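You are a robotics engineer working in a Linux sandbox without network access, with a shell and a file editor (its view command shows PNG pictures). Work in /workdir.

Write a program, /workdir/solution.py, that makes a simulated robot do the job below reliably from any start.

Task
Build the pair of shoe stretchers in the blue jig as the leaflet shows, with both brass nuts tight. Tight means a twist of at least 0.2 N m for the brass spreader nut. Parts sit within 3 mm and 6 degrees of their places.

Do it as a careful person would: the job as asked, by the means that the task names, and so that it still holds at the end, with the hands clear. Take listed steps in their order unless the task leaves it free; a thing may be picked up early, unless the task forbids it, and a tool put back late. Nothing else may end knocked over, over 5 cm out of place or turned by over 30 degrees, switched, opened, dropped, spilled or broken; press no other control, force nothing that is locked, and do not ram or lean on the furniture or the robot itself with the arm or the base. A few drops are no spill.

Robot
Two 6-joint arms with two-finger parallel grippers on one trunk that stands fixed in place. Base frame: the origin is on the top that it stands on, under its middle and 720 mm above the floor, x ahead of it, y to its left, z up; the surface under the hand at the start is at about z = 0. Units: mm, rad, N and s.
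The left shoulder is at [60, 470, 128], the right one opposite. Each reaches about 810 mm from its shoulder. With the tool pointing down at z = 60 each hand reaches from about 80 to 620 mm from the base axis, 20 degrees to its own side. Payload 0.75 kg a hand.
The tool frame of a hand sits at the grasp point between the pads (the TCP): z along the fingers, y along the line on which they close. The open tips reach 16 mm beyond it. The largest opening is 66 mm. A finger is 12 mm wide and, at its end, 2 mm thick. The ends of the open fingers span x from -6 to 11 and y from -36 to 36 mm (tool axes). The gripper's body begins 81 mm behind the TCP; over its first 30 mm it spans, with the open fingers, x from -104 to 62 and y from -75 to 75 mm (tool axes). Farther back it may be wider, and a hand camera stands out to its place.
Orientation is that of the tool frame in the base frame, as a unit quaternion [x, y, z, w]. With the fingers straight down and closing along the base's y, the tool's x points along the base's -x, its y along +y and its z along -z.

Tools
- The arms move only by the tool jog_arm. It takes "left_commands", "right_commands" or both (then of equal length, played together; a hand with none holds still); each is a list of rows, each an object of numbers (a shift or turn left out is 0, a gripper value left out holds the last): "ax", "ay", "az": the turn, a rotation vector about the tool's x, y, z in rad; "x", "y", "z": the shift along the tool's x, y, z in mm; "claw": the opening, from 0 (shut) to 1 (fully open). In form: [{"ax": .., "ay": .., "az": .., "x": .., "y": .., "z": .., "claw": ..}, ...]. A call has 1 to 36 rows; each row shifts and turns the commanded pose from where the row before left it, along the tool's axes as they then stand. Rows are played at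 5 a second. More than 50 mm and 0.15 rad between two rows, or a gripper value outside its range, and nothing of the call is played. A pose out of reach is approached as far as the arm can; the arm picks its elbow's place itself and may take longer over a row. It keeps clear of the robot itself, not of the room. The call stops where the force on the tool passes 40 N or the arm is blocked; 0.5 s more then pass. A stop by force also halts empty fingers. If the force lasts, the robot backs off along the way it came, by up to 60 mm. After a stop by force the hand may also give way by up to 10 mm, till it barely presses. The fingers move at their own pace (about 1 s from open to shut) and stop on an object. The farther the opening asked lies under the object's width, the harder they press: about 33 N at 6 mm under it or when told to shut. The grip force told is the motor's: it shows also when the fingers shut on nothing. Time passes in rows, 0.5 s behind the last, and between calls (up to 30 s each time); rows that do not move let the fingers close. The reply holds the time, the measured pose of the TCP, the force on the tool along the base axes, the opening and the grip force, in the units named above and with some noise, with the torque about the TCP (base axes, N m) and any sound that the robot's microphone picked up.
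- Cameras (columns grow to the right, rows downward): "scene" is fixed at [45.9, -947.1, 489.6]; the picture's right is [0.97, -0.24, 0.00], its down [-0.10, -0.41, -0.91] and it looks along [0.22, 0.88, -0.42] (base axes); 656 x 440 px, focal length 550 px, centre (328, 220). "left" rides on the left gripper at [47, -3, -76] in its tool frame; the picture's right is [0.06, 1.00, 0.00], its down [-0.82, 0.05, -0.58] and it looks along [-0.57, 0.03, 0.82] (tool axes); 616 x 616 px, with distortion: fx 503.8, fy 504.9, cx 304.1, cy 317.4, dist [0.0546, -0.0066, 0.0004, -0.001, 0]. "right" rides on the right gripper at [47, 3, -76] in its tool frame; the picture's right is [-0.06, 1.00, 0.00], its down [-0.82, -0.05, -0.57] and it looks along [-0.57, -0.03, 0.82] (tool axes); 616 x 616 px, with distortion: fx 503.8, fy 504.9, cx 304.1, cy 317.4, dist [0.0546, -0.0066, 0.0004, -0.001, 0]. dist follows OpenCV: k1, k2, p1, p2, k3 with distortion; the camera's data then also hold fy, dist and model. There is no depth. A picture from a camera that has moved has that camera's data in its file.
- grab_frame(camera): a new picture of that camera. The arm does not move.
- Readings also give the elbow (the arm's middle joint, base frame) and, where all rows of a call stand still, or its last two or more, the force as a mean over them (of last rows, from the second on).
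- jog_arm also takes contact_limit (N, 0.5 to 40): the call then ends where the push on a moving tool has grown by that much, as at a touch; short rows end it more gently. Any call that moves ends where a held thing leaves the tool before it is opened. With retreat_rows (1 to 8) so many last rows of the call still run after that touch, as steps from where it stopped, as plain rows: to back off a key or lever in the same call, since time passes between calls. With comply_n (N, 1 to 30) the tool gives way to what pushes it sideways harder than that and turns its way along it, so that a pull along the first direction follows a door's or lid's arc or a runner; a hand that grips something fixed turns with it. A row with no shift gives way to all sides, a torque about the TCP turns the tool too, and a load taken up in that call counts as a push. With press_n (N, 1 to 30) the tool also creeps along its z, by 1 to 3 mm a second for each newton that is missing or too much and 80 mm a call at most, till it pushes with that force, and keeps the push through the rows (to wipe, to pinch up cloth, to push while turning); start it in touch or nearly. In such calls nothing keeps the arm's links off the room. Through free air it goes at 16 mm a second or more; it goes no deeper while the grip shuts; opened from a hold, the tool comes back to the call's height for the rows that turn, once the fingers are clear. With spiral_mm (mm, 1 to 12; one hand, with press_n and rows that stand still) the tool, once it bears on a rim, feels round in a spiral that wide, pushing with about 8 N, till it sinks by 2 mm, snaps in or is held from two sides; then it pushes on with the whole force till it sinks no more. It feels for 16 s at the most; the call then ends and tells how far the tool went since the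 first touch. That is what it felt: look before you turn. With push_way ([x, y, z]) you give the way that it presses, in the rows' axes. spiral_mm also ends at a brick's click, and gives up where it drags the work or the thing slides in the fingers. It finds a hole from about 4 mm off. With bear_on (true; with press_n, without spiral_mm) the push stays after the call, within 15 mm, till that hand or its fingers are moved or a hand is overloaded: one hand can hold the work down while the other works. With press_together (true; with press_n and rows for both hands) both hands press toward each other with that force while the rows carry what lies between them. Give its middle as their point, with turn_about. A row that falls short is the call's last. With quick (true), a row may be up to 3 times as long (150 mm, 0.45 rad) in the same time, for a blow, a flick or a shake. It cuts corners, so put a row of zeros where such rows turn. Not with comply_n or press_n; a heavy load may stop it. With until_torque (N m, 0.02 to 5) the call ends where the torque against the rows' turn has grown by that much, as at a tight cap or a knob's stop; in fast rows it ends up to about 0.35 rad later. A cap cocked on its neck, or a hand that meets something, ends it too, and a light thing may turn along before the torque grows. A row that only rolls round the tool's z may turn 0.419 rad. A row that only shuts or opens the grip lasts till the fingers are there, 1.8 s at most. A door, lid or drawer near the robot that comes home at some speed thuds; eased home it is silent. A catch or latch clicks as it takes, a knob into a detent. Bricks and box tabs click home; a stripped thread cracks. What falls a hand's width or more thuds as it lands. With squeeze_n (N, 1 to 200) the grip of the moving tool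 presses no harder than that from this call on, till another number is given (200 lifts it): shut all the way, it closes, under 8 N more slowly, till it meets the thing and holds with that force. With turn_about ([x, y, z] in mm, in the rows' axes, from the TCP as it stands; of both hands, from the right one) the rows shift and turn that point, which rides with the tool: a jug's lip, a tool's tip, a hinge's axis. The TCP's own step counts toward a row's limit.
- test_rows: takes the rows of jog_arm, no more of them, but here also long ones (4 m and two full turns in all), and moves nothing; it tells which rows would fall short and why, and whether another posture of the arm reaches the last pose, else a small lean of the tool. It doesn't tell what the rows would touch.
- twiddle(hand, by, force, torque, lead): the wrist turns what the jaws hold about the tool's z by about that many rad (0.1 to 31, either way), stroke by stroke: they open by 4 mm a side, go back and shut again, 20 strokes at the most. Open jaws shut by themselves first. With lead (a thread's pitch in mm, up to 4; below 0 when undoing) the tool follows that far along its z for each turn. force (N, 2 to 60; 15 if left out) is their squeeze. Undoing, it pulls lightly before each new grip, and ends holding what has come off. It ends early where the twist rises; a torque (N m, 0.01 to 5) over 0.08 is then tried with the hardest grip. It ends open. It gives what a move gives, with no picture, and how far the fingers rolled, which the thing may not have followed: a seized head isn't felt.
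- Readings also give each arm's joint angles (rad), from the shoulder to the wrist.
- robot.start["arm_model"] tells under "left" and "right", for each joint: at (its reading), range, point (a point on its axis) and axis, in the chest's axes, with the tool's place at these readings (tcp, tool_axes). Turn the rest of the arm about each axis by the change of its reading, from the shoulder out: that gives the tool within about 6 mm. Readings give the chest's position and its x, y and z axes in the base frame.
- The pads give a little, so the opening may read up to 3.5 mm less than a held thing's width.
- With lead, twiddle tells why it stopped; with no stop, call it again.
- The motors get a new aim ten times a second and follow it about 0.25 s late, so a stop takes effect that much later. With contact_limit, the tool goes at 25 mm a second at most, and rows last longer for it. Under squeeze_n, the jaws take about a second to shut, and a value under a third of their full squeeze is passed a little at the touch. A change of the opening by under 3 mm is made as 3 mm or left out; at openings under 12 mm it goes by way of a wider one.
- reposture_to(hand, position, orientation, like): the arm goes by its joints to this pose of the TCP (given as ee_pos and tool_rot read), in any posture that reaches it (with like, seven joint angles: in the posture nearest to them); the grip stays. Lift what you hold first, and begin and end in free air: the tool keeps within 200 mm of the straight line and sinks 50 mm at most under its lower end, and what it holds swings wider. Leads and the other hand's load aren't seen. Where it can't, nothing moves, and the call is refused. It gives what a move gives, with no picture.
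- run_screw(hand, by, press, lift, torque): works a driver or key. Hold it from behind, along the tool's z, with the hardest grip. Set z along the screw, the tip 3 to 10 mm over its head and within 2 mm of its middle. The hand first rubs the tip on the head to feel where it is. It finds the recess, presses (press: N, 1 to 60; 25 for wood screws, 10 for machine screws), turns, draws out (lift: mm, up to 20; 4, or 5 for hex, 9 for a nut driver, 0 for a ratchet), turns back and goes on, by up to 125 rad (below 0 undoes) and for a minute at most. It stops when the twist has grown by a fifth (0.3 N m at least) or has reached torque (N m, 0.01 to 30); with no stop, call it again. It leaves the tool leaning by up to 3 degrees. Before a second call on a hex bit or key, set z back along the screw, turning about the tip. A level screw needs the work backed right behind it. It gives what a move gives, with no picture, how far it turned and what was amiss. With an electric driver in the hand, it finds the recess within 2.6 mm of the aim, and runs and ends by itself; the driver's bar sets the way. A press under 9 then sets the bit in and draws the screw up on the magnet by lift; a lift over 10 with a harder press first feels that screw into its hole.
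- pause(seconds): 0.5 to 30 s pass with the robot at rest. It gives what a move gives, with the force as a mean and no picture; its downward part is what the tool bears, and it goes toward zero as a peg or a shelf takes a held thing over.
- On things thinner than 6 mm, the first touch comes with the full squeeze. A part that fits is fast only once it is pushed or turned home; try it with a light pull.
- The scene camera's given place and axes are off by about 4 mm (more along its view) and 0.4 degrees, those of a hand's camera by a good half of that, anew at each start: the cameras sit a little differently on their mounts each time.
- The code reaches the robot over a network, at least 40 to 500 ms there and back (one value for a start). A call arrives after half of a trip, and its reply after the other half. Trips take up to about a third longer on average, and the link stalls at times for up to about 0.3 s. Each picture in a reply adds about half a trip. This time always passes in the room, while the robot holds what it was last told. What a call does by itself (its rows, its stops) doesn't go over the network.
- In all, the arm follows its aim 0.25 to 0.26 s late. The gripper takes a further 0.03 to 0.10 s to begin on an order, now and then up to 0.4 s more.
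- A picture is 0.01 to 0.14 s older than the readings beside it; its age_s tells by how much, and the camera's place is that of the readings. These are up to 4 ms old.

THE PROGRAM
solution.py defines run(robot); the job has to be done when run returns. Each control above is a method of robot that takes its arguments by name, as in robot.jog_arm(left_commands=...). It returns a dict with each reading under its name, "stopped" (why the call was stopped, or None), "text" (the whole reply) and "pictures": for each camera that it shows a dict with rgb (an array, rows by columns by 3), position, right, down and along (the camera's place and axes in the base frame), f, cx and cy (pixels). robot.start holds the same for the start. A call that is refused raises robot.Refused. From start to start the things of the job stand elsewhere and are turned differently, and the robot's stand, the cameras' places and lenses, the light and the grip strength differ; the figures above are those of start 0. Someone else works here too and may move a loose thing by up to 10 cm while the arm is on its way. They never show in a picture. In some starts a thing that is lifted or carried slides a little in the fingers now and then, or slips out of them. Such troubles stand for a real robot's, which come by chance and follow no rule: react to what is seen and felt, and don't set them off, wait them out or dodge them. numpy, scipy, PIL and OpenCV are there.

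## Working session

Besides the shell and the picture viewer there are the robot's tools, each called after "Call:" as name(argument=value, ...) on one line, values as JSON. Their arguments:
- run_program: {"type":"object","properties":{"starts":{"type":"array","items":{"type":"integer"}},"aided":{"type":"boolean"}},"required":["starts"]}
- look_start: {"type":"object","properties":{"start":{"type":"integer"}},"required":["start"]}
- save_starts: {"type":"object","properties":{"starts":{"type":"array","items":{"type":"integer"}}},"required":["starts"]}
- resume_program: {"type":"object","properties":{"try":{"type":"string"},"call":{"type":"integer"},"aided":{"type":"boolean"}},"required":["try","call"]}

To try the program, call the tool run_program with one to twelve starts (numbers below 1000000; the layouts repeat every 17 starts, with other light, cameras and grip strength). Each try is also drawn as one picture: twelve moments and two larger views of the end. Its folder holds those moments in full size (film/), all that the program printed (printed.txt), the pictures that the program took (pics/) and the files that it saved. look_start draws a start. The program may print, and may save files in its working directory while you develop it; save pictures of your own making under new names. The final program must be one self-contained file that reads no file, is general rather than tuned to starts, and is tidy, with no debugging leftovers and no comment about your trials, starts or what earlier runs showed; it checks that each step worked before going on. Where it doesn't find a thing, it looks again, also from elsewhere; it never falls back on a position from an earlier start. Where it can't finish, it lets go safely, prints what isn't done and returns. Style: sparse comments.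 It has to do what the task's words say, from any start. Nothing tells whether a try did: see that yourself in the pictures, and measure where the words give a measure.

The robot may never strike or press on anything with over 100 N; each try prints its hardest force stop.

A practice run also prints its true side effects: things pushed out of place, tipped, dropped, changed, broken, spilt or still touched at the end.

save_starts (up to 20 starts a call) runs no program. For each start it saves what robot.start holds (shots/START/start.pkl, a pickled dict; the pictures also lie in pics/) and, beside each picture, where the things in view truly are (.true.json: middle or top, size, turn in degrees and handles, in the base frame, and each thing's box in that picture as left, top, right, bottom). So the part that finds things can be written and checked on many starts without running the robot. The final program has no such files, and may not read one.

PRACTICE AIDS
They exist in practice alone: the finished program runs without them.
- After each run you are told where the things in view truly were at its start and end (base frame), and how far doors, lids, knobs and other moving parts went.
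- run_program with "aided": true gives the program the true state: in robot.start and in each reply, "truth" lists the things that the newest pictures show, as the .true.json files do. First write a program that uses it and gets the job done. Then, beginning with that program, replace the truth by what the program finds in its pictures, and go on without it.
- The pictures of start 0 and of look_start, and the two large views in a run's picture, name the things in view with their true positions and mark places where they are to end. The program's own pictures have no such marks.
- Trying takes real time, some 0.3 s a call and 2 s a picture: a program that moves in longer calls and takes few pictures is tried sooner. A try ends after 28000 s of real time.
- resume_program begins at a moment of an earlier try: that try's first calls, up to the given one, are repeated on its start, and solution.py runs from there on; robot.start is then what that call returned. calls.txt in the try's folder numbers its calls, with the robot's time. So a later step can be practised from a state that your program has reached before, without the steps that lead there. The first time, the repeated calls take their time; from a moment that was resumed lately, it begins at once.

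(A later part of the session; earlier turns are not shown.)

View /workdir/my/o.png

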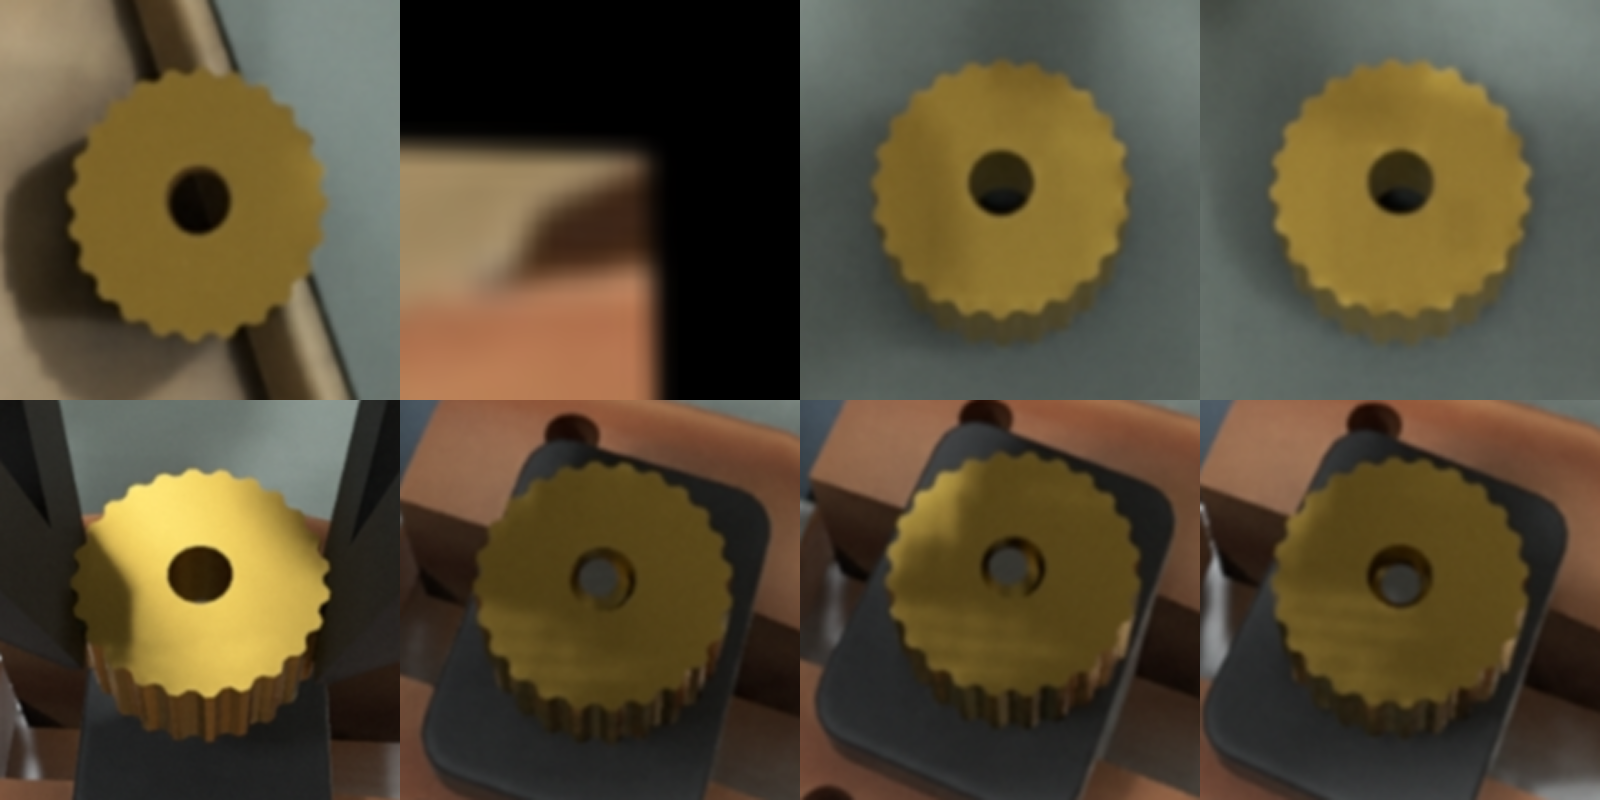

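```bash
cd /workdir; ls; cmp solution.py my/pure_024.py && echo same; wc -l my/src/*.py; ls runs 2>/dev/null | tail -5
```

```text
my
pics
runs
shots
solution.py
start0
same
    80 my/src/a_geometry.py
   208 my/src/b_shapes.py
   279 my/src/c_arm.py
   275 my/src/d_vision.py
   333 my/src/e_parts.py
   208 my/src/f_cell.py
   141 my/src/g_plan.py
   596 my/src/h_job.py
  2120 total
025_start2008
025_start2009
025_start2010
025_start2011
025_start2012
```

```bash
cd /workdir/my; sed -n 1,320p src/h_job.py
```

```text
# ---------------------------------------------------------------- the job

STEPS = [(kind, station) for kind in KINDS for station in (1, -1)]
IN_HAND, ON_PINS = stiffness(3, 0.7, 3, 0.04, 0.15, 0.04), stiffness(1.5, 1.5, 6, 0.04, 0.04, 0.04)
SEATED, ON_STUD = stiffness(0.7, 0.7, 0.05, 0.001, 0.001, 0.008), stiffness(1.5, 1.5, 0.01, 0.005, 0.005, 0.001)
LEAD_IN, PITCH, ROUND_NUT = 5.6, 1.0, 40.0
SNUG, TIGHT = 0.24, 0.31
TIPS = np.array([[PAD_MIDDLE, 0, FINGERTIP]])


def grid_around(place, half_x, half_y):
    cells = np.moveaxis(np.mgrid[-half_x:half_x + 1:4.0, -half_y:half_y + 1:4.0], 0, -1) + place[:2]
    return np.dstack([cells, ground(cells)])


def heading(pose):
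    return np.arctan2(pose[1, 0], pose[0, 0])


def in_pocket(pose, station):
    """The pose nearest to this one that a spine can have in its pocket."""
    middle, home = SPINE.shape.middle, shift(y=station * STATION) @ SPINE.seat
    off = np.clip(apply(inv(home) @ pose, middle) - middle, -1.6, 1.6)
    return home @ shift(*(middle + off)[:2]) @ turn(Z, np.clip(heading(pose), -0.018, 0.018)) @ shift(*-middle[:2])


def sits(part, base):
    """Whether a part is in its seat on a spine with this pose, or a spine in the pocket with it."""
    kind, pose = part.kind, inv(base @ part.kind.seat) @ part.pose
    off, angle = apply(pose, kind.shape.middle) - kind.shape.middle, apart(kind, pose, np.eye(4))[1]
    if kind is NUT:
        return norm(off[:2]) < 4.5 and -2.5 < off[2] < LEAD_IN + 3 and angle < 0.2
    rise = off[2] + norm(pose[2, :2] * np.ptp(kind.shape.hull, axis=0)[:2]) / 2
    aside, above = {SPINE: (2.7, 2.1), WEDGE: (5, 3.2)}.get(kind, (5, 2.7))
    return norm(off[:2]) < aside and off[2] > -2.7 and rise < above and angle < 0.1


class Job(Cell):
    def __init__(self, robot):
        super().__init__(robot)
        self.unsure, self.counted, self.searches, self.inspected = [], 0, 0, False

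    # what is done

    def seated(self, kind, station):
        return next((part for part in self.parts if part.kind is kind and part.station == station), None)

    def support(self, kind, station):
        return shift(y=station * STATION) if kind.base is SPINE else self.seated(SPINE, station).pose

    def goal(self, kind, station):
        return self.support(kind, station) @ kind.seat

    def undone(self):
        return [(kind, station) for kind, station in STEPS
                if not self.seated(kind, station) or kind is NUT and not self.seated(kind, station).tight]

    def rise(self, part, station):
        return part.place[2] - apply(self.goal(part.kind, station), part.shape.middle)[2]

    def riders(self, spine):
        return [part for kind in KINDS[1:] for part in self.parts if part.kind is kind and sits(part, spine.pose)]

    def accept(self, part, station):
        """Count a part as seated if it is. Tells whether it is."""
        if not sits(part, self.support(part.kind, station)):
            return False
        lift = shift(z=np.clip(self.rise(part, station), 0, LEAD_IN * (part.kind is NUT)))
        part.pose = in_pocket(part.pose, station) if part.kind is SPINE else lift @ self.goal(part.kind, station)
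        part.station = station
        return True

    def take_stock(self):
        for part in self.parts:
            part.station = None
        for (kind, station), part in itertools.product(STEPS, self.parts):
            if part.kind is kind and not self.seated(kind, station) and (kind is SPINE or self.seated(SPINE, station)):
                self.accept(part, station)
        for part in self.parts:
            part.tight = part.tight and bool(part.station) and self.rise(part, part.station) < 2.2

    def lump(self):
        """Count a spine that has left its pocket and the parts on it as one thing."""
        for spine in [part for part in self.parts if part.kind is SPINE and not part.station]:
            riders = self.riders(spine)
            if riders:
                self.parts = self.others(spine, *riders)
                self.parts.append(Part(laden_spine(tuple(rider.kind for rider in riders)), spine.pose))
                self.parts[-1].looks = spine.looks
                LOG('lumped', len(riders), spine.place)

    def split(self):
        for whole in [part for part in self.parts if part.kind.riders]:
            self.parts = self.others(whole) + [Part(kind, whole.pose @ kind.seat) for kind in whole.kind.riders]
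            self.parts.append(Part(SPINE, whole.pose))
            self.parts[-1].looks = whole.looks + 1

    def obstacles(self, kind, station):
        """The loose parts that lie on a seat or close by it."""
        found = []
        for part in self.parts:
            points = part.points[(part.points[:, 2] > JIG_TOP) & (ground(part.points) == JIG_TOP)]
            flat = apply(inv(self.goal(kind, station)), points) * [1, 1, 0] + 4 * Z
            if not part.station and (outside(kind.shape.envelope, flat) < 14).any():
                found.append(part)
        return found

    # looking

    def refit(self, part, views, prior, spans=(8, 5, 3, 2.5)):
        blockers = self.blockers(part, view=views[0])
        for view in views:
            view.cover(blockers, self.furniture)
        return refine(part.kind, part.pose, views, blockers, prior, spans)

    def recheck(self, part, views):
        """Measure a known part anew, and forget it if it is plainly gone."""
        views = [view for view in views if view.sees(part.points[::20]).any()]
        for view in views:
            view.cover(self.blockers(part), self.furniture)
        chosen, shown = best_views(views, part.points[::5], 4)
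        if len(chosen) < 2 or part.kind is SPINE and self.riders(part):
            return
        pose, score = self.refit(part, chosen, ON_PINS if part.station else LOOSE)
        LOG('review', part.kind.name, part.station, part.place, round(score, 2), round(shown, 2), log6(inv(part.pose) @ pose) * [1, 1, 1, 57, 57, 57])
        if score > (FAIR if part.station else GOOD[part.kind.tint]):
            part.pose = pose
        elif shown > 0.45:
            better, other = identify(part.kind.tint, part.place, views, self.blockers(part))
            LOG('instead', round(better, 2), other and (other.kind.name, other.place))
            if better > max(score + 0.03, FAIR - 0.05):
                other.looks = part.looks
                self.parts[self.parts.index(part)] = other
            elif score > (POOR if part.station else FAIR - 0.08):
                part.pose = pose
            else:
                self.parts.remove(part)

    def trace(self, spine, views):
        """Little shows of a laden spine, so see with the parts on it whether it has moved."""
        riders = [part for part in self.riders(spine) if part.station == spine.station]
        if not riders:
            return
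        whole = Part(laden_spine(tuple(part.kind for part in riders)), spine.pose)
        blockers = self.blockers(spine, *riders)
        views = [view for view in views if view.sees(whole.points[::20]).any()]
        for view in views:
            view.cover(blockers, self.furniture)
        views, shown = best_views(views, whole.points[::20], 4)
        if shown < 0.35:
            return
        pose, score = refine(whole.kind, whole.pose, views, blockers, ON_PINS, (8, 5, 3, 2.5))
        LOG('trace', spine.station, len(riders), round(score, 2), round(shown, 2), log6(inv(whole.pose @ shift(103, 0, 29)) @ pose @ shift(103, 0, 29)) * [1, 1, 1, 57, 57, 57])
        if score < FAIR:
            for _, guess in guesses(whole.kind, whole.place, views[:3], turn(Z, degrees(0, 356, 4)), [0.0], 4):
                other, better = refine(whole.kind, guess, views, blockers)
                LOG('traced', round(better, 2), other[:3, 3], heading(other))
                if better > score + 0.05:
                    pose, score = other, better
        if score > whole.kind.fair:
            station = spine.station and sits(Part(SPINE, pose), self.support(SPINE, spine.station)) and spine.station
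            pose = in_pocket(pose, station) if station else pose
            for part in (spine, *riders):
                part.pose, part.station = pose @ inv(whole.pose) @ part.pose, station or None

    def review(self, views, places):
        """Bring the list of parts up to date with new pictures."""
        for view in views:
            view.update()
        self.split()
        for spine in [part for part in self.parts if part.kind is SPINE]:
            self.trace(spine, views)
        for part in sorted(self.parts, key=lambda part: (not part.station, KINDS.index(part.kind))):
            self.recheck(part, views)
        discover(views, self.parts, self.furniture, places)
        self.take_stock()

    def look_round(self, place, distance, count=3):
        """Pictures of a place from several sides."""
        arm = self.arms[int(place[1] < 0)]
        q, cameras = self.viewpoints(arm, [place], (distance, distance + 40), degrees(-10, 40, 10))
        ways, views = unit(cameras[:, :3, 3] - place), []
        cost = 0.02 * norm(cameras[:, :3, 3] - place) + 15 * np.maximum(0.85 - ways[:, 2], 0)
        cost += self.random.random(len(q))
        for _ in range(count):
            view, i = self.visit(arm, q, cost + 0.7 * norm((q - arm.q) * TRAVEL))
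            cost = cost + 12 * np.maximum(0.65 - norm(ways - ways[i]), 0)
            views.append(view)
        return views

    def examine(self, place):
        """Find out what lies at a place, and look wider if a part is missing."""
        for distance, reach in ((220, 100), (330, 180)):
            self.review(self.look_round(place, distance), grid_around(place, reach, reach))
            if len(self.parts) >= self.counted:
                break
        else:
            self.search()
        for part in self.parts:
            part.looks += norm(part.place - place) < 30

    def search(self):
        views = [view for arm in self.arms[::-1] for view in self.survey(arm)]
        if self.searches:
            views += [view for y in (STATION, -STATION) for x in (50, -60)
                      for view in self.look_round(np.array([x, y, JIG_TOP]), 220)]
        self.find_leaflet(views)
        self.review(views, grid_around(np.array([-20, 0]), 280, 520))
        self.ceiling, self.counted, self.searches = TABLE, min(len(self.parts), len(STEPS)), self.searches + 1
        LOG('found', len(self.parts), [(p.kind.name, p.place.round().tolist()) for p in self.parts if not p.station])

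    def track_spine(self, station, view, weight):
        """Follow a spine within the play of its pocket, by all that is on it and, where it shows, by its stud."""
        spine, *riders = filter(None, (self.seated(kind, station) for kind in KINDS[:-1]))
        blockers = self.blockers(spine, *riders, view=view)
        view.cover(blockers, self.furniture)
        whole = laden_spine(tuple(part.kind for part in riders))
        pose, score = refine(whole, spine.pose, [view], blockers, SEATED, (6, 4, 3))
        if score < 0.45:
            LOG('spine lost', round(score, 2))
            return
        if len(riders) > 2 and not self.seated(NUT, station):
            top = apply(pose, STUD.hull.max(0) - (3, 3, 0))
            blockers += [(part.shape, pose @ part.kind.seat) for part in riders]
            stud, share, information = align(STUD, pose, [view], (5, 3, 2.5), ON_STUD, make(top), blockers)
            if share > 0.6 and np.linalg.eigvalsh(information[:2, :2])[0] > 15:
                spine.stud_offset = (apply(stud @ inv(pose), top) - top).clip(-0.7, 0.7)
        pose = make(spine.stud_offset) @ pose
        LOG('spine', round(score, 2), log6(inv(spine.pose @ shift(170)) @ pose @ shift(170)) * [1, 1, 1, 57, 57, 57], spine.stud_offset)
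        motion = in_pocket(spine.pose @ exp6(log6(inv(spine.pose) @ pose) * weight), station) @ inv(spine.pose)
        for part in self.parts:
            if part.station == station:
                part.pose = motion @ part.pose

    def cluttered(self, view, place, reach):
        """Whether the picture shows something unknown near a place."""
        view.cover(self.blockers(), self.furniture)
        places = grid_around(place, reach, reach) + 8 * Z
        return max(agreement([view], places, tint).max() for tint in TINTS) > 0.55

    def look_at_load(self, arm, fresh=False):
        """Measure the pose of the part in the hand. Gives the picture, and whether the part is where it was.

        One picture says little about the distance from the camera, so that is taken to stay, unless the part has slid.
        """
        part, view = arm.load, self.snap(arm)
        view.cover((), Shape())
        pivot, known = view.tool @ shift(PAD_MIDDLE, 0, 10), view.tool @ part.taken
        ray = np.r_[unit(apply(inv(pivot), view.pose[:3, 3])), 0, 0, 0] / (0.4 if fresh else 0.05)

        def fit(guess, prior, span):
            return refine(part.kind, guess, [view], (), prior, (span, 7, 4, 3), pivot)

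        def change(a, b):
            moved = log6(inv(pivot) @ b @ inv(a) @ pivot)
            return norm(moved[[0, 2]]) / 1.5, abs(moved[4]) / 0.06

        pose, score = fit(known, IN_HAND + np.outer(ray, ray), 14)
        angle, x, z = np.mgrid[-20:21, -13:14, -13:14].reshape(3, -1)
        slides = make(np.c_[x, 0 * x, z]) @ turn(Y, angle * min(1.8 / part.shape.radius, 0.05))
        poses = pivot @ slides @ inv(pivot) @ known
        likely = distinct(part.kind, view.contour(part.shape, known, poses), poses, 12, 2.5)
        slid = [fit(guess, IN_HAND, 9) for _, guess in likely] + [fit(pose, IN_HAND, 9)]
        other, better = max(slid, key=lambda option: option[1] - 0.004 * max(change(pose, option[0])))
        if better - 0.004 * max(change(pose, other)) > score + (0.03 if change(known, pose)[0] < 1 else -0.02):
            LOG('slid', round(score, 2), round(better, 2), log6(inv(pivot) @ other @ inv(pose) @ pivot) * [1, 1, 1, 57, 57, 57])
            pose, score = other, better
        LOG('load', round(score, 2), log6(inv(pivot) @ pose @ inv(known) @ pivot) * [1, 1, 1, 57, 57, 57], arm.opening)
        if score < POOR:
            part.misses = 5
            return view, False
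        steady, part.pose = max(change(view.tool @ part.pose, pose)) < 1.3, inv(view.tool) @ pose
        if fresh or max(change(known, pose)) > 1:
            part.taken = part.pose
        return view, steady

    # handling

    def pick(self, part, move):
        arm, up = move.arm, way_in(part.pose @ move.grip)
        self.failures.append(part.pose @ move.grip)
        self.use(arm)
        self.travel(arm, arm.solve(make(65 * up) @ part.pose @ move.grip)[0], MAX_OPENING)
        view = self.snap(arm)
        pose, score = self.refit(part, [view], LEVEL)
        distance, angle = apart(part.kind, pose, part.pose)
        LOG('confirm', part.kind.name, round(score, 2), round(distance, 1), round(angle * 57, 1), part.looks)
        self.unsure.append(part.place)
        if score > (0.55 if part.looks else FAIR) and distance < 5 and angle < 0.12:
            part.pose = pose
        elif part.looks < 3:
            return self.failures.pop()
        if not part.looks and self.cluttered(view, apply(pose, move.grip[:3, 3]), 48):
            LOG('cluttered')
            return self.failures.pop()
        slack = arm.tool(view.q) @ inv(view.tool)
        target = slack @ part.pose @ move.grip
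        height = np.clip(part.points[:, 2].max() - apply(target, TIPS)[0, 2] + 4, 10, 30)
        arm.glide(make((height + 18) * up) @ target, opening=move.before)
        arm.settle(make(height * up) @ target, up, TIPS, 1.2)
        if arm.lower(target, up) > 5.5:
            raise Trouble(f'the fingers do not get round the {part.kind.name}')
        LOG('at grip', apply(arm.tool(), TIPS) - apply(target, TIPS))
        arm.grip(0)
        LOG('gripped', arm.opening, move.width)
        if not -5 < arm.opening - move.width < 2.5:
            raise Trouble(f'the grip on the {part.kind.name} has failed')
        self.parts.remove(part)
        self.failures.pop()
        place, part.pose = self.unsure.pop(), inv(arm.tool()) @ slack @ part.pose
        part.pose[1, 3] -= (part.pose @ move.grip)[1, 3]
        arm.load, arm.width, part.taken, part.looks, part.misses = part, move.width, part.pose, 0, 0
        on_jig = ground(place) == JIG_TOP
        arm.glide(shift(z=max(part.kind.entry + 8, 26) if on_jig else 26) @ arm.tool(arm.aim), 5)
        if on_jig:
            self.unsure.append(place)
        self.look_at_load(arm, fresh=True)

    def release(self, arm, move, pose):
        """Let go, draw back and take a picture of the part."""
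```

```bash
cd /workdir/my; sed -n 320,600p src/h_job.py
```

```text
        """Let go, draw back and take a picture of the part."""
        part = arm.load
        arm.relax()
        part.pose, arm.load = pose, None
        self.parts.append(part)
        self.unsure.append(part.place)
        arm.grip(move.after)
        arm.withdraw()
        arm.grip(MAX_OPENING)
        return self.snap(arm)

    def put_down(self, arm, move):
        part = arm.load
        self.failures.append(move.pose @ inv(part.pose))
        self.travel(arm, arm.solve(shift(z=30) @ move.pose @ inv(part.pose))[0])
        view, steady = self.look_at_load(arm)
        if steady or part.misses >= 5:
            target = arm.tool(view.q) @ inv(view.tool) @ move.pose @ inv(part.pose)
            arm.settle(shift(z=9) @ target, Z, apply(part.pose, part.shape.middle[None]), 2, tries=2)
            arm.lower(shift(z=-1) @ target)
            LOG('put', arm.tool()[:3, 3] - target[:3, 3])
            pose, score = self.refit(part, [self.release(arm, move, move.pose)], LEVEL)
            LOG('rests', round(score, 2), apart(part.kind, pose, part.pose))
            if score > part.kind.fair and not move.askew:
                part.pose = pose
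                self.unsure.pop()
        self.failures.pop()

    def line_up(self, arm, station, move):
        """Hold the part just over its seat. Gives the tool's pose with the part home, or None if the part has slid."""
        part, kind = arm.load, arm.load.kind.base
        twin, hover = inv(self.goal(kind, station)) @ move.pose, kind.entry + 4
        marks = np.array([hole for hole, _, _ in kind.shape.holes[1::2]]
                         or ([(10, 0, 0), (196, 0, 0)] if kind is SPINE else [apply(inv(twin), np.zeros(3))]), float)
        dither = shift(*0.55 * np.clip(part.misses - 1, 0, 2) * np.cos(2.4 * part.misses + np.array([0, np.pi / 2])))
        self.travel(arm, arm.solve(shift(z=hover + 22) @ move.pose @ inv(part.pose))[0] + 0.04 * ARCH)
        for attempt in range(4):
            view, steady = self.look_at_load(arm)
            if not steady:
                return None
            if kind is not SPINE:
                self.track_spine(station, view, 0.5 if attempt else 0.9)
            goal = dither @ self.goal(kind, station) @ twin
            miss = apply(view.tool @ part.pose, marks) - apply(shift(z=hover) @ goal, marks)
            target = arm.tool(view.q) @ inv(view.tool) @ goal @ inv(part.pose)
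            LOG('miss', miss.ravel(), 'slack', arm.tool(view.q)[:3, 3] - view.tool[:3, 3])
            if attempt == 3 or attempt and norm(miss[:, :2]).max() < 0.9 and np.ptp(miss[:, 2]) < 2:
                return target
            arm.settle(shift(z=hover) @ target, Z, apply(part.pose, marks), 0.7)

    def insert(self, arm, station, move):
        part, kind = arm.load, arm.load.kind.base
        target = self.line_up(arm, station, move)
        if target is None:
            return
        entered = max(kind.entry - 7, -2)
        height = arm.lower(shift(z=entered) @ target) + entered
        LOG('down', arm.tool()[:3, 3] - target[:3, 3])
        if height > kind.entry - (1.3 if kind is SPINE else 2.5):
            part.misses += 1
            LOG('BLOCKED')
            if part.misses == 5:
                self.unsure.append(move.pose[:3, 3])
            return arm.glide(shift(z=kind.entry + 26) @ target, 5)
        if kind not in (SPINE, NUT):
            arm.lower(shift(z=-0.5) @ target)
            LOG('home', arm.tool()[:3, 3] - target[:3, 3])
        view = self.release(arm, move, shift(z=LEAD_IN * (kind is NUT)) @ move.pose)
        (pose, score), (_, better) = (self.refit(part, [view], prior) for prior in (SEATED, ON_PINS))
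        LOG('SET', kind.name, station, round(score, 2), round(better, 2), log6(inv(part.pose) @ pose)[:3], log6(inv(part.pose) @ _) * [1, 1, 1, 57, 57, 57])
        if score > max(FAIR, better - 0.05) and not part.kind.riders:
            part.pose = pose
            if self.accept(part, station) and kind is not SPINE:
                self.track_spine(station, view, 0.7)
                self.unsure.pop()

    # the nut

    def find_nut(self, arm, nut):
        """Where the arm reads the middle of a nut on its stud. Its height is known from the turns made."""
        view = self.snap(arm)
        self.track_spine(nut.station, view, 0.8)
        pose, score = self.refit(nut, [view], ON_STUD)
        LOG('nut', round(score, 2), round(self.rise(nut, nut.station), 1), (pose - nut.pose)[:3, 3])
        if score < NUT.fair - 0.07 or norm((pose - nut.pose)[:3, 3]) > 2.5:
            raise Trouble('the nut is not where it should be')
        return apply(arm.tool(view.q) @ inv(view.tool), (nut.place + apply(pose, nut.shape.middle)) / 2)

    def straddle(self, arm, nut, aside):
        """Close the fingers on a nut, this far along the tool's x. Tells whether their tips are clear of the wedge."""
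        target = make(self.find_nut(arm, nut) + (FINGERTIP - 1) * Z, arm.tool(arm.aim)[:3, :3]) @ shift(-aside)
        deepest = -1.6 - max(self.rise(nut, nut.station) - PITCH, 0)
        arm.grip(ROUND_NUT)
        for tolerance in (1.3, 1.6, 1.9, 2.2, 2.6):
            arm.settle(shift(z=12) @ target, Z, np.zeros((1, 3)), 1.1, 5, 3)
            arm.creep(target, 2.6)
            miss = (arm.tool() - target)[:3, 3]
            LOG('round nut', miss)
            if norm(miss[:2]) < tolerance and deepest < miss[2] < 2.8:
                break
        else:
            raise Trouble('the hand does not come to rest round the nut')
        arm.grip(0)
        LOG('straddle', (arm.tool() - target)[:3, 3], arm.over(target) + 5 + self.rise(nut, nut.station), arm.opening)
        if arm.opening < 22.5:
            raise Trouble('the grip on the nut has failed')
        return arm.opening < 27.5 and arm.over(target) > deepest - 1

    def stroke(self, arm, nut, idle, reach):
        """Turn the nut by an angle, or till it stops the fingers or they slip. Gives the angle and the twist."""
        arm.glide(shift(z=-np.clip(self.rise(nut, nut.station), 0, PITCH)) @ arm.tool(arm.aim), gain=0)
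        start, narrowest, twists, turned = arm.tool()[:2, 3], arm.opening, [], 0
        while turned < reach - 0.05:
            firm = len(twists) < 2 or max(twists) > 0.15 or twists[-1] > 0.09
            step = min(0.1 if firm else 0.2 if self.rise(nut, nut.station) < 0.15 else 0.4, reach - turned)
            arm.roll(step)
            nut.pose = shift(z=-np.clip(self.rise(nut, nut.station), 0, PITCH * step / (2 * np.pi))) @ nut.pose
            twists.append(arm.twist - idle)
            turned, narrowest, wander = turned + step, min(narrowest, arm.opening), norm(arm.tool()[:2, 3] - start)
            slipping = max(twists) > 0.17 and arm.opening > narrowest + 0.45 or SNUG < max(twists) > twists[-1] + 0.07
            LOG('twist', round(step, 2), round(twists[-1], 2), 0, arm.opening, (arm.tool()[:2, 3] - start).round(1))
            stopped = twists[-1] > TIGHT or sum(twist > 0.17 for twist in twists) > 5
            if stopped or slipping or wander > 3 or arm.opening < 22.5:
                break
        return turned, max(twists)

    def tighten(self, nut):
        """Run a nut down its stud, stroke by stroke, till a fresh grip also finds it tight."""
        arm, idle, stops = self.arms[nut.station < 0], [], []
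        q = arm.solve(make(nut.place + 55 * Z) @ turn(Z, degrees(0, 350, 10)) @ DOWN)[0]
        self.unsure.append(nut.place)
        self.use(arm)
        self.travel(arm, q[np.abs(q[:, 5] - arm.side * ROLL_LIMIT).argmin()], MAX_OPENING)
        for _ in range(18):
            arm.roll(-arm.room_to_roll(-1) - 0.1, MAX_OPENING)
            arm.roll(0.1)
            idle.append(arm.twist)
            if self.straddle(arm, nut, PAD_MIDDLE if stops else 0):
                turned, twist = self.stroke(arm, nut, np.median(idle + [0.09]), 1.1 if stops else arm.room_to_roll(1))
                stops = (stops if turned < 1 else []) + [twist] * bool(twist > SNUG)
            arm.relax()
            arm.grip(ROUND_NUT)
            arm.withdraw(36, gain=0)
            nut.tight = len(stops) > 1 and max(stops) > TIGHT - 0.02 or len(stops) > 3
            if nut.tight:
                LOG('NUT', len(idle) - 1, self.rise(nut, nut.station), stops, idle)
                return
        raise Trouble('the nut does not get tight')

    # the order of work

    def choose(self, parts, goals, station, holder=None):
        """The part that is easiest to take to the goals, and its first move.

        The last resorts are to tip it over, to take a neighbour out of the way, and a tight grip.
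        """
        near = [other for other in self.others(*parts) if not holder and not other.station
                and any(outside(part.shape.envelope, apply(inv(part.pose), other.points)).min() < 25 for part in parts)]
        for these, where, least_gap, askew in ((parts, goals, 1.2, False), (parts, goals, -1, False),
                                               (parts, None, 1.2, True), (near, None, 1.2, False),
                                               (parts, goals, -4, False), (parts, None, -4, True)):
            moves = [(part, plan(self, part, where, holder, least_gap, askew)) for part in these]
            options = [(move.cost - station * part.place[1] / 100 - 20 * (ground(part.place) == JIG_TOP), part, move)
                       for part, move in moves if move]
            if options:
                return min(options, key=lambda option: option[0])[1:]
            LOG('no plan', len(these), least_gap, askew)
        if not holder:
            self.unsure += [part.place for part in parts]
        raise Trouble(f'no grip takes the {parts[0].kind.name} to its place')

    def advance(self, kind, station):
        self.lump()
        obstacles, goals = self.obstacles(kind, station), self.goal(kind, station) @ kind.twins
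        for arm in self.arms:
            if arm.load:
                wanted = arm.load.kind.base is kind and not obstacles and not self.seated(kind, station)
                move = self.choose([arm.load], goals if wanted else None, station, arm)[1]
                return self.insert(arm, station, move) if move.final else self.put_down(arm, move)
        loose = [part for part in self.parts if part.kind.base is kind and not part.station]
        if not loose and not self.seated(kind, station):
            return self.search()
        if obstacles:
            wanted = [part.kind.base for part in obstacles] == [kind]
            return self.pick(*self.choose(obstacles, goals if wanted else None, station))
        if self.seated(kind, station):
            return self.tighten(self.seated(kind, station))
        self.pick(*self.choose(loose, goals, station))

    def recover(self):
        """Get the hands clear after a step has gone wrong, and note where to look."""
        for arm in self.arms:
            arm.call('pause', seconds=0.5)
            dropped = arm.dropped
            if dropped:
                self.unsure.append(np.r_[apply(arm.tool() @ arm.load.pose, arm.load.shape.middle)[:2], JIG_TOP])
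                arm.load = None
            elif arm.load and arm.tool()[2, 3] < 150:
                self.unsure.append(np.r_[arm.tool()[:2, 3], JIG_TOP])
            cramped = self.clearance(arm.tool(), arm.opening, arm.load) < (29 if arm.load else 12)
            if dropped or cramped or norm(arm.lag) > 12:
                arm.relax()
                if not arm.load and arm.opening > 5:
                    arm.grip(arm.opening + 8)
                arm.withdraw(45)
            if arm.load:
                arm.load.misses += 1
                self.look_at_load(arm)

    def step(self):
        """Do the next thing that is needed. Tells whether there was one."""
        strangers = [arm for arm in self.arms if not arm.calibrated]
        if strangers:
            self.learn_arm(strangers[0])
        elif not self.searches:
            self.furnish()
            self.search()
        elif self.unsure and not any(arm.load for arm in self.arms):
            place = self.unsure[-1]
            self.unsure = [other for other in self.unsure if norm(other - place) > 45]
            self.examine(place)
        elif self.undone():
            self.inspected = False
            self.advance(*self.undone()[0])
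        elif not self.inspected:
            self.inspected, self.unsure = True, [np.array([-20, y, 45]) for y in (-STATION, STATION)]
        else:
            return False
        return True

    def work(self):
        """Go on till all is done, or till many steps in a row have brought it no further."""
        shaken, left, idle = False, len(STEPS), 0
        while idle < 45 and self.searches < 8:
            try:
                if shaken:
                    shaken = False
                    self.recover()
                elif not self.step():
                    return
            except (Trouble, ValueError):
                LOG('TROUBLE', __import__('sys').exc_info()[1])
                shaken, idle = True, idle + 1
            left, idle = min(left, len(self.undone())), 0 if len(self.undone()) < left else idle + 1

    def let_go(self, arm):
        """Set down what a hand holds, on a free spot or else right where it is."""
        try:
            arm.load.misses = 5
            self.put_down(arm, self.choose([arm.load], None, 0, arm)[1])
        except Trouble:
            load, arm.load = arm.load, None
            if load:
                arm.lower(shift(z=-hover(load.shape, arm.tool() @ load.pose)) @ arm.tool(arm.aim))
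            arm.grip(MAX_OPENING)
            arm.withdraw()

    def finish(self):
        """Take the hands clear, and tell what is not done."""
        for arm in self.arms:
            with contextlib.suppress(Trouble):
                if arm.load:
                    self.let_go(arm)
            with contextlib.suppress(Trouble):
                self.park(arm)
        for kind, station in self.undone():
            state = 'tight' if self.seated(kind, station) else 'in place'
            print(f'Not done: the {kind.name} of the {"left" if station > 0 else "right"} stretcher is not {state}.')
        LOG('DONE', [(kind.name, station) for kind, station in self.undone()])


def run(robot):
    job = Job(robot)
    try:
        job.work()
    finally:
        job.finish()
```

```bash
cd /workdir/my; cat src/b_shapes.py; cat src/g_plan.py
```

```text
# ---------------------------------------------------------------- shapes

def box(x0, x1, y0, y1):
    return np.array([[x0, y0], [x1, y0], [x1, y1], [x0, y1]], float)


def ring(x, y, radius, count=16):
    a = np.arange(count) * 2 * np.pi / count
    return np.c_[x + radius * np.cos(a), y + radius * np.sin(a)]


def rounded(x0, x1, y0, y1, radius):
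    a = degrees(180, 270, 22.5)
    centres = box(x0 + radius, x1 - radius, y0 + radius, y1 - radius)
    return np.vstack([c + radius * np.c_[np.cos(a + k * np.pi / 2), np.sin(a + k * np.pi / 2)]
                      for k, c in enumerate(centres)])


def at(outline, *heights):
    return np.vstack([np.c_[outline, np.full(len(outline), float(z))] for z in heights])


def planes_of(points):
    return np.unique(np.round(ConvexHull(points).equations, 5), axis=0)


def outside(planes, points):
    """How far each point lies outside a convex solid, at least."""
    return (points @ planes[:, :3].T + planes[:, 3]).max(-1)


def skin(points, spacing):
    """Points spread over the hull of the given ones."""
    found = []
    for corners in points[ConvexHull(points).simplices]:
        n = int(norm(corners - np.roll(corners, 1, 0)).max() / spacing * 1.5) + 1
        i, j = np.triu_indices(n + 1)
        found.append(np.c_[i, j - i, n - j] / n @ corners)
    found = np.vstack([points] + found)
    return found[np.unique(np.round(found / spacing), axis=0, return_index=True)[1]]


class Shape:
    """Convex solids together with the edges that can show in a picture."""

    def __init__(self):
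        self.solids, self.corners, self.lines, self.holes, self.tint = [], [], [], [], None

    def solid(self, points, sharp=50, drawn=True):
        hull = ConvexHull(points)
        self.solids.append(planes_of(points))
        self.corners.append(points[hull.vertices])
        normals = hull.equations[:, :3]
        for face, k in itertools.product(range(len(normals) if drawn else 0), range(3)):
            other, ends = hull.neighbors[face, k], points[np.delete(hull.simplices[face], k)]
            bend = normals[face] @ normals[other]
            if other > face and bend < 0.999999:
                self.line(*ends, normals[face], normals[other], bend < np.cos(np.radians(sharp)))
        return self

    def line(self, a, b, normal, other, sharp=True):
        stops = np.linspace(a, b, int(np.ceil(norm(b - a) / 12)) + 1)
        self.lines += [np.r_[p, q, normal, other, sharp] for p, q in zip(stops, stops[1:])]

    def loop(self, points, normal):
        for a, b in zip(points, np.roll(points, -1, 0)):
            self.line(a, b, normal, normal)
        return self

    def bore(self, x, y, radius, dark=False):
        rim, planes = ring(x, y, radius), self.solids[0]
        upper = planes[planes[:, 2] > 0.05]
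        top = (-(rim @ upper[:, :2].T + upper[:, 3]) / upper[:, 2]).min(1)
        if dark:
            self.holes += [(np.array([x, y, top.mean()]), Z, radius), (np.array([x, y, 0]), -Z, radius)]
        return self.loop(np.c_[rim, top], Z).loop(at(rim, 0), -Z)

    def include(self, other, offset):
        self.solids += [planes_of(points + offset) for points in other.corners]
        self.corners += [points + offset for points in other.corners]
        self.lines += list(other.edges + np.r_[offset, offset, np.zeros(7)])

    def edges(self):
        return np.array(self.lines)

    def hull(self):
        points = np.vstack(self.corners)
        return points[ConvexHull(points).vertices]

    def middle(self):
        return (self.hull.min(0) + self.hull.max(0)) / 2

    def radius(self):
        return norm(self.hull - self.middle).max()

    def surface(self):
        return np.vstack([skin(points, 3.0) for points in self.corners])

    def sparse(self):
        return skin(self.hull, 8.0)

    def patches(self):
        """Points spread evenly over the surface, and normals as long as the area that each stands for."""
        hulls, count = [ConvexHull(points) for points in self.corners], 500
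        a, b, c = np.swapaxes(np.concatenate([hull.points[hull.simplices] for hull in hulls]), 0, 1)
        area, steps = np.cumsum(norm(np.cross(b - a, c - a)) / 2), np.arange(count) + 0.5
        i, uv = np.searchsorted(area, steps / count * area[-1]), np.outer(steps, (0.7549, 0.5698)) % 1
        u, v = np.where(uv.sum(1) > 1, 1 - uv.T, uv.T)[..., None]
        normals = np.vstack([hull.equations[:, :3] for hull in hulls])[i] * area[-1] / count
        return np.float32(a[i] + u * (b - a)[i] + v * (c - a)[i]), np.float32(normals)

    def envelope(self):
        ways = unit(np.array([v for v in itertools.product((-2, -1, 0, 1, 2), repeat=3) if np.gcd.reduce(v) == 1]))
        return np.c_[ways, -(ways @ self.hull.T).max(1)]

    def hides(self, eye, points):
        hidden = np.zeros(len(points), bool)
        for planes in self.solids:
            a = planes[:, :3] @ eye + planes[:, 3] + 0.25
            b = points @ planes[:, :3].T + planes[:, 3] + 0.25
            t = a / np.where(a == b, 1e-9, a - b)
            enter = np.where((a > 0) & (b <= 0), t, 0).max(1)
            leave = np.where((a <= 0) & (b > 0), t, 1).min(1)
            hidden |= (enter < leave) & ~((a > 0) & (b > 0)).any(1)
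        return hidden


STUD = Shape().solid(np.vstack([at(ring(170, 0, 3), 3, 55.9), at(ring(170, 0, 2), 57.4)]))


def spine_shape():
    shape = Shape().solid(at(rounded(0, 57.85, -14.7, 14.7, 4.3), 0, 4))
    shape.solid(at(rounded(132.2, 205.8, -29.7, 29.7, 4.3), 0, 4))
    for x in (51.7, 133.4):
        shape.solid(at(box(x, x + 4.5, -13.85, 13.85), 3, 20.9))
    for y in (-8.53, 8.53):
        shape.solid(at(ring(y, 14.9, 4.55, 20), 54.7, 134.4)[:, [2, 0, 1]])
    for x, y, top in ((9.8, 0, 30.5), (34.8, 0, 30.5), (157.9, -25, 30.5), (157.9, 25, 30.5), (196, -23, 24.3),
                      (196, 23, 24.3)):
        shape.solid(np.vstack([at(ring(x, y, 3), 3, top - 3.1), at(ring(x, y, 1.6), top)]))
    return shape.solid(STUD.hull)


def toe_shape(hand):
    section = np.array([(0, 0), (.9, 0), (.97, .2), (1, .33), (.96, .58), (.86, .76), (.66, .93), (.45, .99), (0, 1)])
    stations = ((0, 28.9, 33.4), (17.8, 32.5, 33.4), (44.1, 33, 33.3), (61.1, 30.65, 29.6), (76.7, 26.4, 24.5),
                (89.7, 20.2, 19.3), (100, 12, 14.2), (105.2, 3.7, 9.25))
    points = np.vstack([at(section * [hand * width, height], x)[:, [2, 0, 1]] for x, width, height in stations])
    return Shape().solid(points).bore(18, 15 * hand, 3.5, True).bore(56, 13 * hand, 3.5, True)


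def heel_shape():
    a, points = degrees(-90, 90, 15), []
    for z, half, length, bend in ((0, 20.55, 52.55, 30.4), (5.15, 22.8, 54.65, 32.5), (27.4, 22.5, 54.3, 31.85),
                                  (38.3, 20.25, 51.85, 30.35), (42.3, 17.1, 48, 28)):
        back = np.c_[-bend - (length - bend) * np.cos(a), half * np.sin(a)]
        points.append(at(np.vstack([back, [[0, half - 0.8], [0, 0.8 - half]]]), z))
    return Shape().solid(np.vstack(points)).bore(-15.1, 0, 3.5, True).bore(-40.1, 0, 3.5, True)


def wedge_shape():
    shape = Shape().solid(at(rounded(-15, 15, -20, 20, 5), 18, 26.9))
    shape.solid(np.vstack([at(box(-15, 15, -6.65, 6.65), 0), at(box(-15, 15, -9.45, 9.45), 18.4)]))
    return shape.bore(0, 0, 3.8)


def nut_shape():
    return Shape().solid(at(ring(0, 0, 12.85, 32), 0, 12)).bore(0, 0, 3.3)


TABLE, MAT, JIG_TOP, POCKET_DEPTH, STATION, TABLE_EDGE = 0.7, 11.0, 25.0, 3.2, 55.0, 525.0
POCKET_FLOOR = JIG_TOP - POCKET_DEPTH
JIG_RIM = rounded(-135, 135, -104.9, 104.9, 7.8)
JIG = Shape().solid(at(JIG_RIM, MAT, JIG_TOP), sharp=180)


def bench_shape():
    shape = Shape().solid(at(JIG_RIM, MAT, JIG_TOP), drawn=False).loop(at(JIG_RIM, JIG_TOP), Z)
    for y, (x0, x1, half) in itertools.product((-STATION, STATION), ((12.4, 88.95, 31.25), (-119.55, -59.1, 16.25))):
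        rim = at(box(x0, x1, y - half, y + half), JIG_TOP)
        for a, b, wall in zip(rim, np.roll(rim, -1, 0), (Y, -X, -Y, X)):
            shape.line(a, b, wall, Z)
    return shape.loop(at(box(-146.4, 146.1, -416.6, 416.6), MAT - 0.25), Z)


BENCH = bench_shape()
PEGS = Shape().solid(at(ring(0, 365, 2.7, 8), MAT, 23)).solid(at(ring(75, 365, 2.7, 8), MAT, 23))
BOARD = at(box(-150, 150, -420, 420), -50, MAT)

MAX_OPENING, FINGERTIP, PAD_MIDDLE = 66.0, 16.0, 2.5
LINE_OF_SIGHT = unit(np.array([-47, 0, 76]))
FINGER = np.vstack([at(box(-3.5, 8.5, 0, 2), 16), at(box(-25, 30, 1, 23), -44), at(box(-19, 24, 1, 25), -74)])
HAND_BODY = [at(box(-22, 27, -76, 76), -72, -98), at(box(25, 62, -14, 14), -63, -90),
             at(box(-108, -22, -23, 23), -80, -128), at(box(-32, 32, -42, 42), -95, -230)]


def fingers(opening):
    return [(FINGER + Y * opening / 2) * [1, side, 1] for side in (-1, 1)]


# ---------------------------------------------------------------- choosing grips

REGRIP = 6.0


def grip_room(cell, part, pose, grip, width, held):
    """The gap that the fingers have on their way to a grip or from it, and the opening that gives it."""
    tool, options = pose @ grip, []
    tools = make(np.outer((0, 8, 20, 45), way_in(tool))) @ tool
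    own = apply(inv(tools) @ pose, part.shape.surface).reshape(-1, 3)
    for opening in np.minimum(width + np.array([6, 10, 18]), MAX_OPENING):
        inner = max(hand_distance(own, opening), 1.5 if held else -np.inf)
        gap = min(inner, *(cell.clearance(t, opening, ignore=part) for t in tools))
        options.append((gap + 0.1 * inner, gap, opening))
        if gap < inner - 0.5 and gap < options[0][1] - 0.3 or gap < 0 < inner:
            break
    return max(options)[1:]


def strain(cell, poses, grips, widths, askew):
    """For each pose of a part, arm and grip, how awkward the posture is. The first pose may be on the board's edge."""
    cost = np.full((len(poses), 2, len(grips)), np.inf, np.float32)
    upward = np.einsum('nj,gjk->ngk', poses[:, 2, :3], grips[:, :3, :3])
    n, g = np.nonzero((upward[..., 2] < -0.55) & (np.abs(upward[..., 1]) < (0.77 if askew else 0.62)))
    tools = poses[n] @ grips[g]
    tips = (tools[:, 2, :3] @ np.vstack(fingers(6)).T).min(1) - np.abs(tools[:, 2, 1]) * widths[g] / 2
    lowest = np.minimum(tips, (tools[:, 2, :3] @ np.vstack(HAND_BODY).T).min(1)) + tools[:, 2, 3]
    fine = lowest > ground(poses[n, :3, 3]).clip(max=MAT) + np.where(n, 1.2, -12)
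    n, g, tools = n[fine], g[fine], tools[fine]
    awkward = 2 * np.arccos(-tools[:, 2, 2].clip(-1, 1)) ** 2
    for failed in cell.failures:
        near = np.exp(-(norm(tools[:, :3, 3] - failed[:3, 3]) / 20) ** 2)
        awkward += near * (0.5 + 3 * np.exp(-2 * ((tools - failed)[:, :3, :3] ** 2).sum((1, 2))))
    for a, arm in enumerate(cell.arms):
        q, margin = arm.solve(tools)
        margin = np.minimum(margin, arm.solve(shift(z=60) @ tools)[1] + 0.05)
        stretched = 40 * np.maximum(0.3 - margin, 0) ** 2 + 12 * np.maximum(1 - q[:, 2], 0) ** 2
        cost[n, a, g] = np.where(margin > 0.05, awkward + stretched, np.inf)
    return cost


def rests(cell, part, askew):
    """Poses in which the part could be put down on level, free ground, with a cost for each.

    Askew, it is let go on an edge, so that it tips over onto one of its broad faces.
    """
    origin, cell_size = np.array([-320, -500]), 4
    places = np.moveaxis(np.mgrid[-320:165:cell_size, -500:501:cell_size], 0, -1).astype(float)
    level = ground(places)
    points = np.dstack([places, level + 5])
    free = (cv2.morphologyEx(level, cv2.MORPH_GRADIENT, np.ones((3, 3))) == 0) & (level < JIG_TOP)
    for planes in cell.furniture.solids:
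        free &= outside(planes, points) > 0
    things = np.vstack([PEGS.surface] + [other.points for other in cell.others(part)])
    cells = ((things[:, :2] - origin) / cell_size).round()
    free[tuple(np.clip(cells, 0, np.array(free.shape) - 1).astype(int).T)] = False
    space = cv2.distanceTransform(np.pad(free[1:-1, 1:-1], 1).astype(np.uint8), cv2.DIST_L2, 5) * cell_size
    worth, spots = np.minimum(space, 80), []
    for y in (0, 0, 0, 220, 220, -220, -220):
        best = np.unravel_index((worth - 0.25 * np.abs(places[..., 1] - y)).argmax(), space.shape)
        spots.append([*places[best], level[best]])
        worth = np.where(norm(places - places[best]) < 60, -100, worth)
    stances = np.array([pose for pose, tipping in part.kind.stances if tipping > (0.5 if askew else 0.3)])
    yaws = turn(Z, degrees(0, 15, 15) if part.kind is NUT else degrees(0, 330, 30))
    poses = (make(spots)[:, None, None] @ yaws[:, None] @ stances).reshape(-1, 4, 4)
    cost = norm(poses[:, :2, 3] - part.place[:2]) / 1000
    if askew:
        i = cell.random.integers(len(poses), size=500)
        way, lean, lift = cell.random.random((3, 500)) * [[2 * np.pi], [1], [8]]
        cost += 3 * np.arccos(np.clip((poses[:, None] @ part.kind.twins)[..., 2, 2].max(1), -1, 1))
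        pivots = make(apply(poses[i], part.shape.middle[None])[:, 0])
        poses = pivots @ turn(Z, way) @ turn(X, lean) @ turn(Z, -way) @ inv(pivots) @ poses[i]
        cost = cost[i] + 12 * lean ** 2 + lift / 5
        poses[:, 2, 3] += lift - hover(part.shape, poses)
    cells = ((apply(poses, part.shape.sparse)[..., :2] - origin) / cell_size).round()
    cells = np.clip(cells, 0, np.array(free.shape) - 1).astype(int)
    room = space[cells[..., 0], cells[..., 1]].min(1)
    return poses[room > 8], (cost + np.maximum(35 - room, 0) / 15)[room > 8]


def plan(cell, part, goals, holder, least_gap, askew):
    """The first move of the cheapest chain of picks and put-downs that takes a part to a goal, or with none, aside."""
    grips, widths, dislike = part.kind.grips
    if holder:
        grips = np.r_[inv(holder.load.pose)[None], grips]
        widths, dislike = np.r_[holder.width, widths], np.r_[0, dislike]
    (spare, spare_cost), aside, goal_cost = rests(cell, part, askew), goals is None or askew, 0
    if aside:
        best = np.argsort(spare_cost)[:None if askew else 150]
        goals, goal_cost, spare, spare_cost = spare[best], spare_cost[best, None], spare[:0], spare_cost[:0]
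    poses, first = np.concatenate([part.pose[None], goals, spare]), 1 + len(goals)
    cost = strain(cell, poses, grips, widths, askew) + dislike.astype(np.float32)
    if holder:
        cost[0] = np.inf
        cost[0, cell.arms.index(holder), 0] = 0
        if part.misses >= 5 and not aside:
            cost[1:first, :, 0] = np.inf
    if part.kind is NUT and not aside:
        cost[1:first, :, norm(grips[:, :2, 2]) > 0.3] = np.inf
    lean = np.arccos(-np.clip(goals[:, 2, :3] @ grips[:, :3, 2].T, -1, 1))
    cost[1:first] += (goal_cost if aside else 4 * np.maximum(lean - 0.3, 0))[:, None]
    openings = {(0, 0): None} if holder else {}
    while len(openings) < 400:
        best, onward = cost[1:first].min(0, initial=np.inf), np.zeros(cost.shape[1:], int) - 1
        layers = []
        for _ in range(4):
            layers.append((best, onward))
            via = cost[first:] + best
            through = cost[first:] + (via.min((1, 2)) + spare_cost + REGRIP).astype(np.float32)[:, None, None]
            if (cost[0] + best).min() <= through.min(initial=np.inf) + cost[0].min():
                break
            better = through.min(0, initial=np.inf) < best
            best, onward = np.where(better, through.min(0), best), np.where(better, through.argmin(0), -1)
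        total, chain, node = (cost[0] + layers[-1][0]).min(), [], 0
        if not np.isfinite(total):
            break
        while node == 0 or node >= first:
            best, onward = layers.pop()
            a, g = np.unravel_index((cost[node] + best).argmin(), best.shape)
            while onward[a, g] < 0 and layers:
                onward = layers.pop()[1]
            chain.append((node, a, g))
            node = first + onward[a, g] if onward[a, g] >= 0 else 1 + cost[1:first, a, g].argmin()
            chain.append((node, a, g))
        unchecked = {(node, g) for node, _, g in chain} - set(openings)
        if not unchecked:
            (_, a, g), (node, _, _) = chain[:2]
            LOG('plan', part.kind.name, round(float(total), 1), len(openings), [(int(n), int(a), int(g)) for n, a, g in chain])
            return Move(total, cell.arms[a], grips[g], widths[g], openings[0, g], poses[node],
                        node < first and not aside, askew, openings[node, g])
        for node, g in unchecked:
            held = holder and g == 0
            gap, openings[node, g] = grip_room(cell, part, poses[node], grips[g], widths[g], held)
            needed = least_gap if node == 0 or held and (node >= first or aside) else 0 if held else 1.2
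            cost[node, :, g] += 0.25 * max(5 - gap, 0) ** 2 if gap > needed else np.inf
    return None


Move = collections.namedtuple('Move', 'cost arm grip width before pose final askew after')
```

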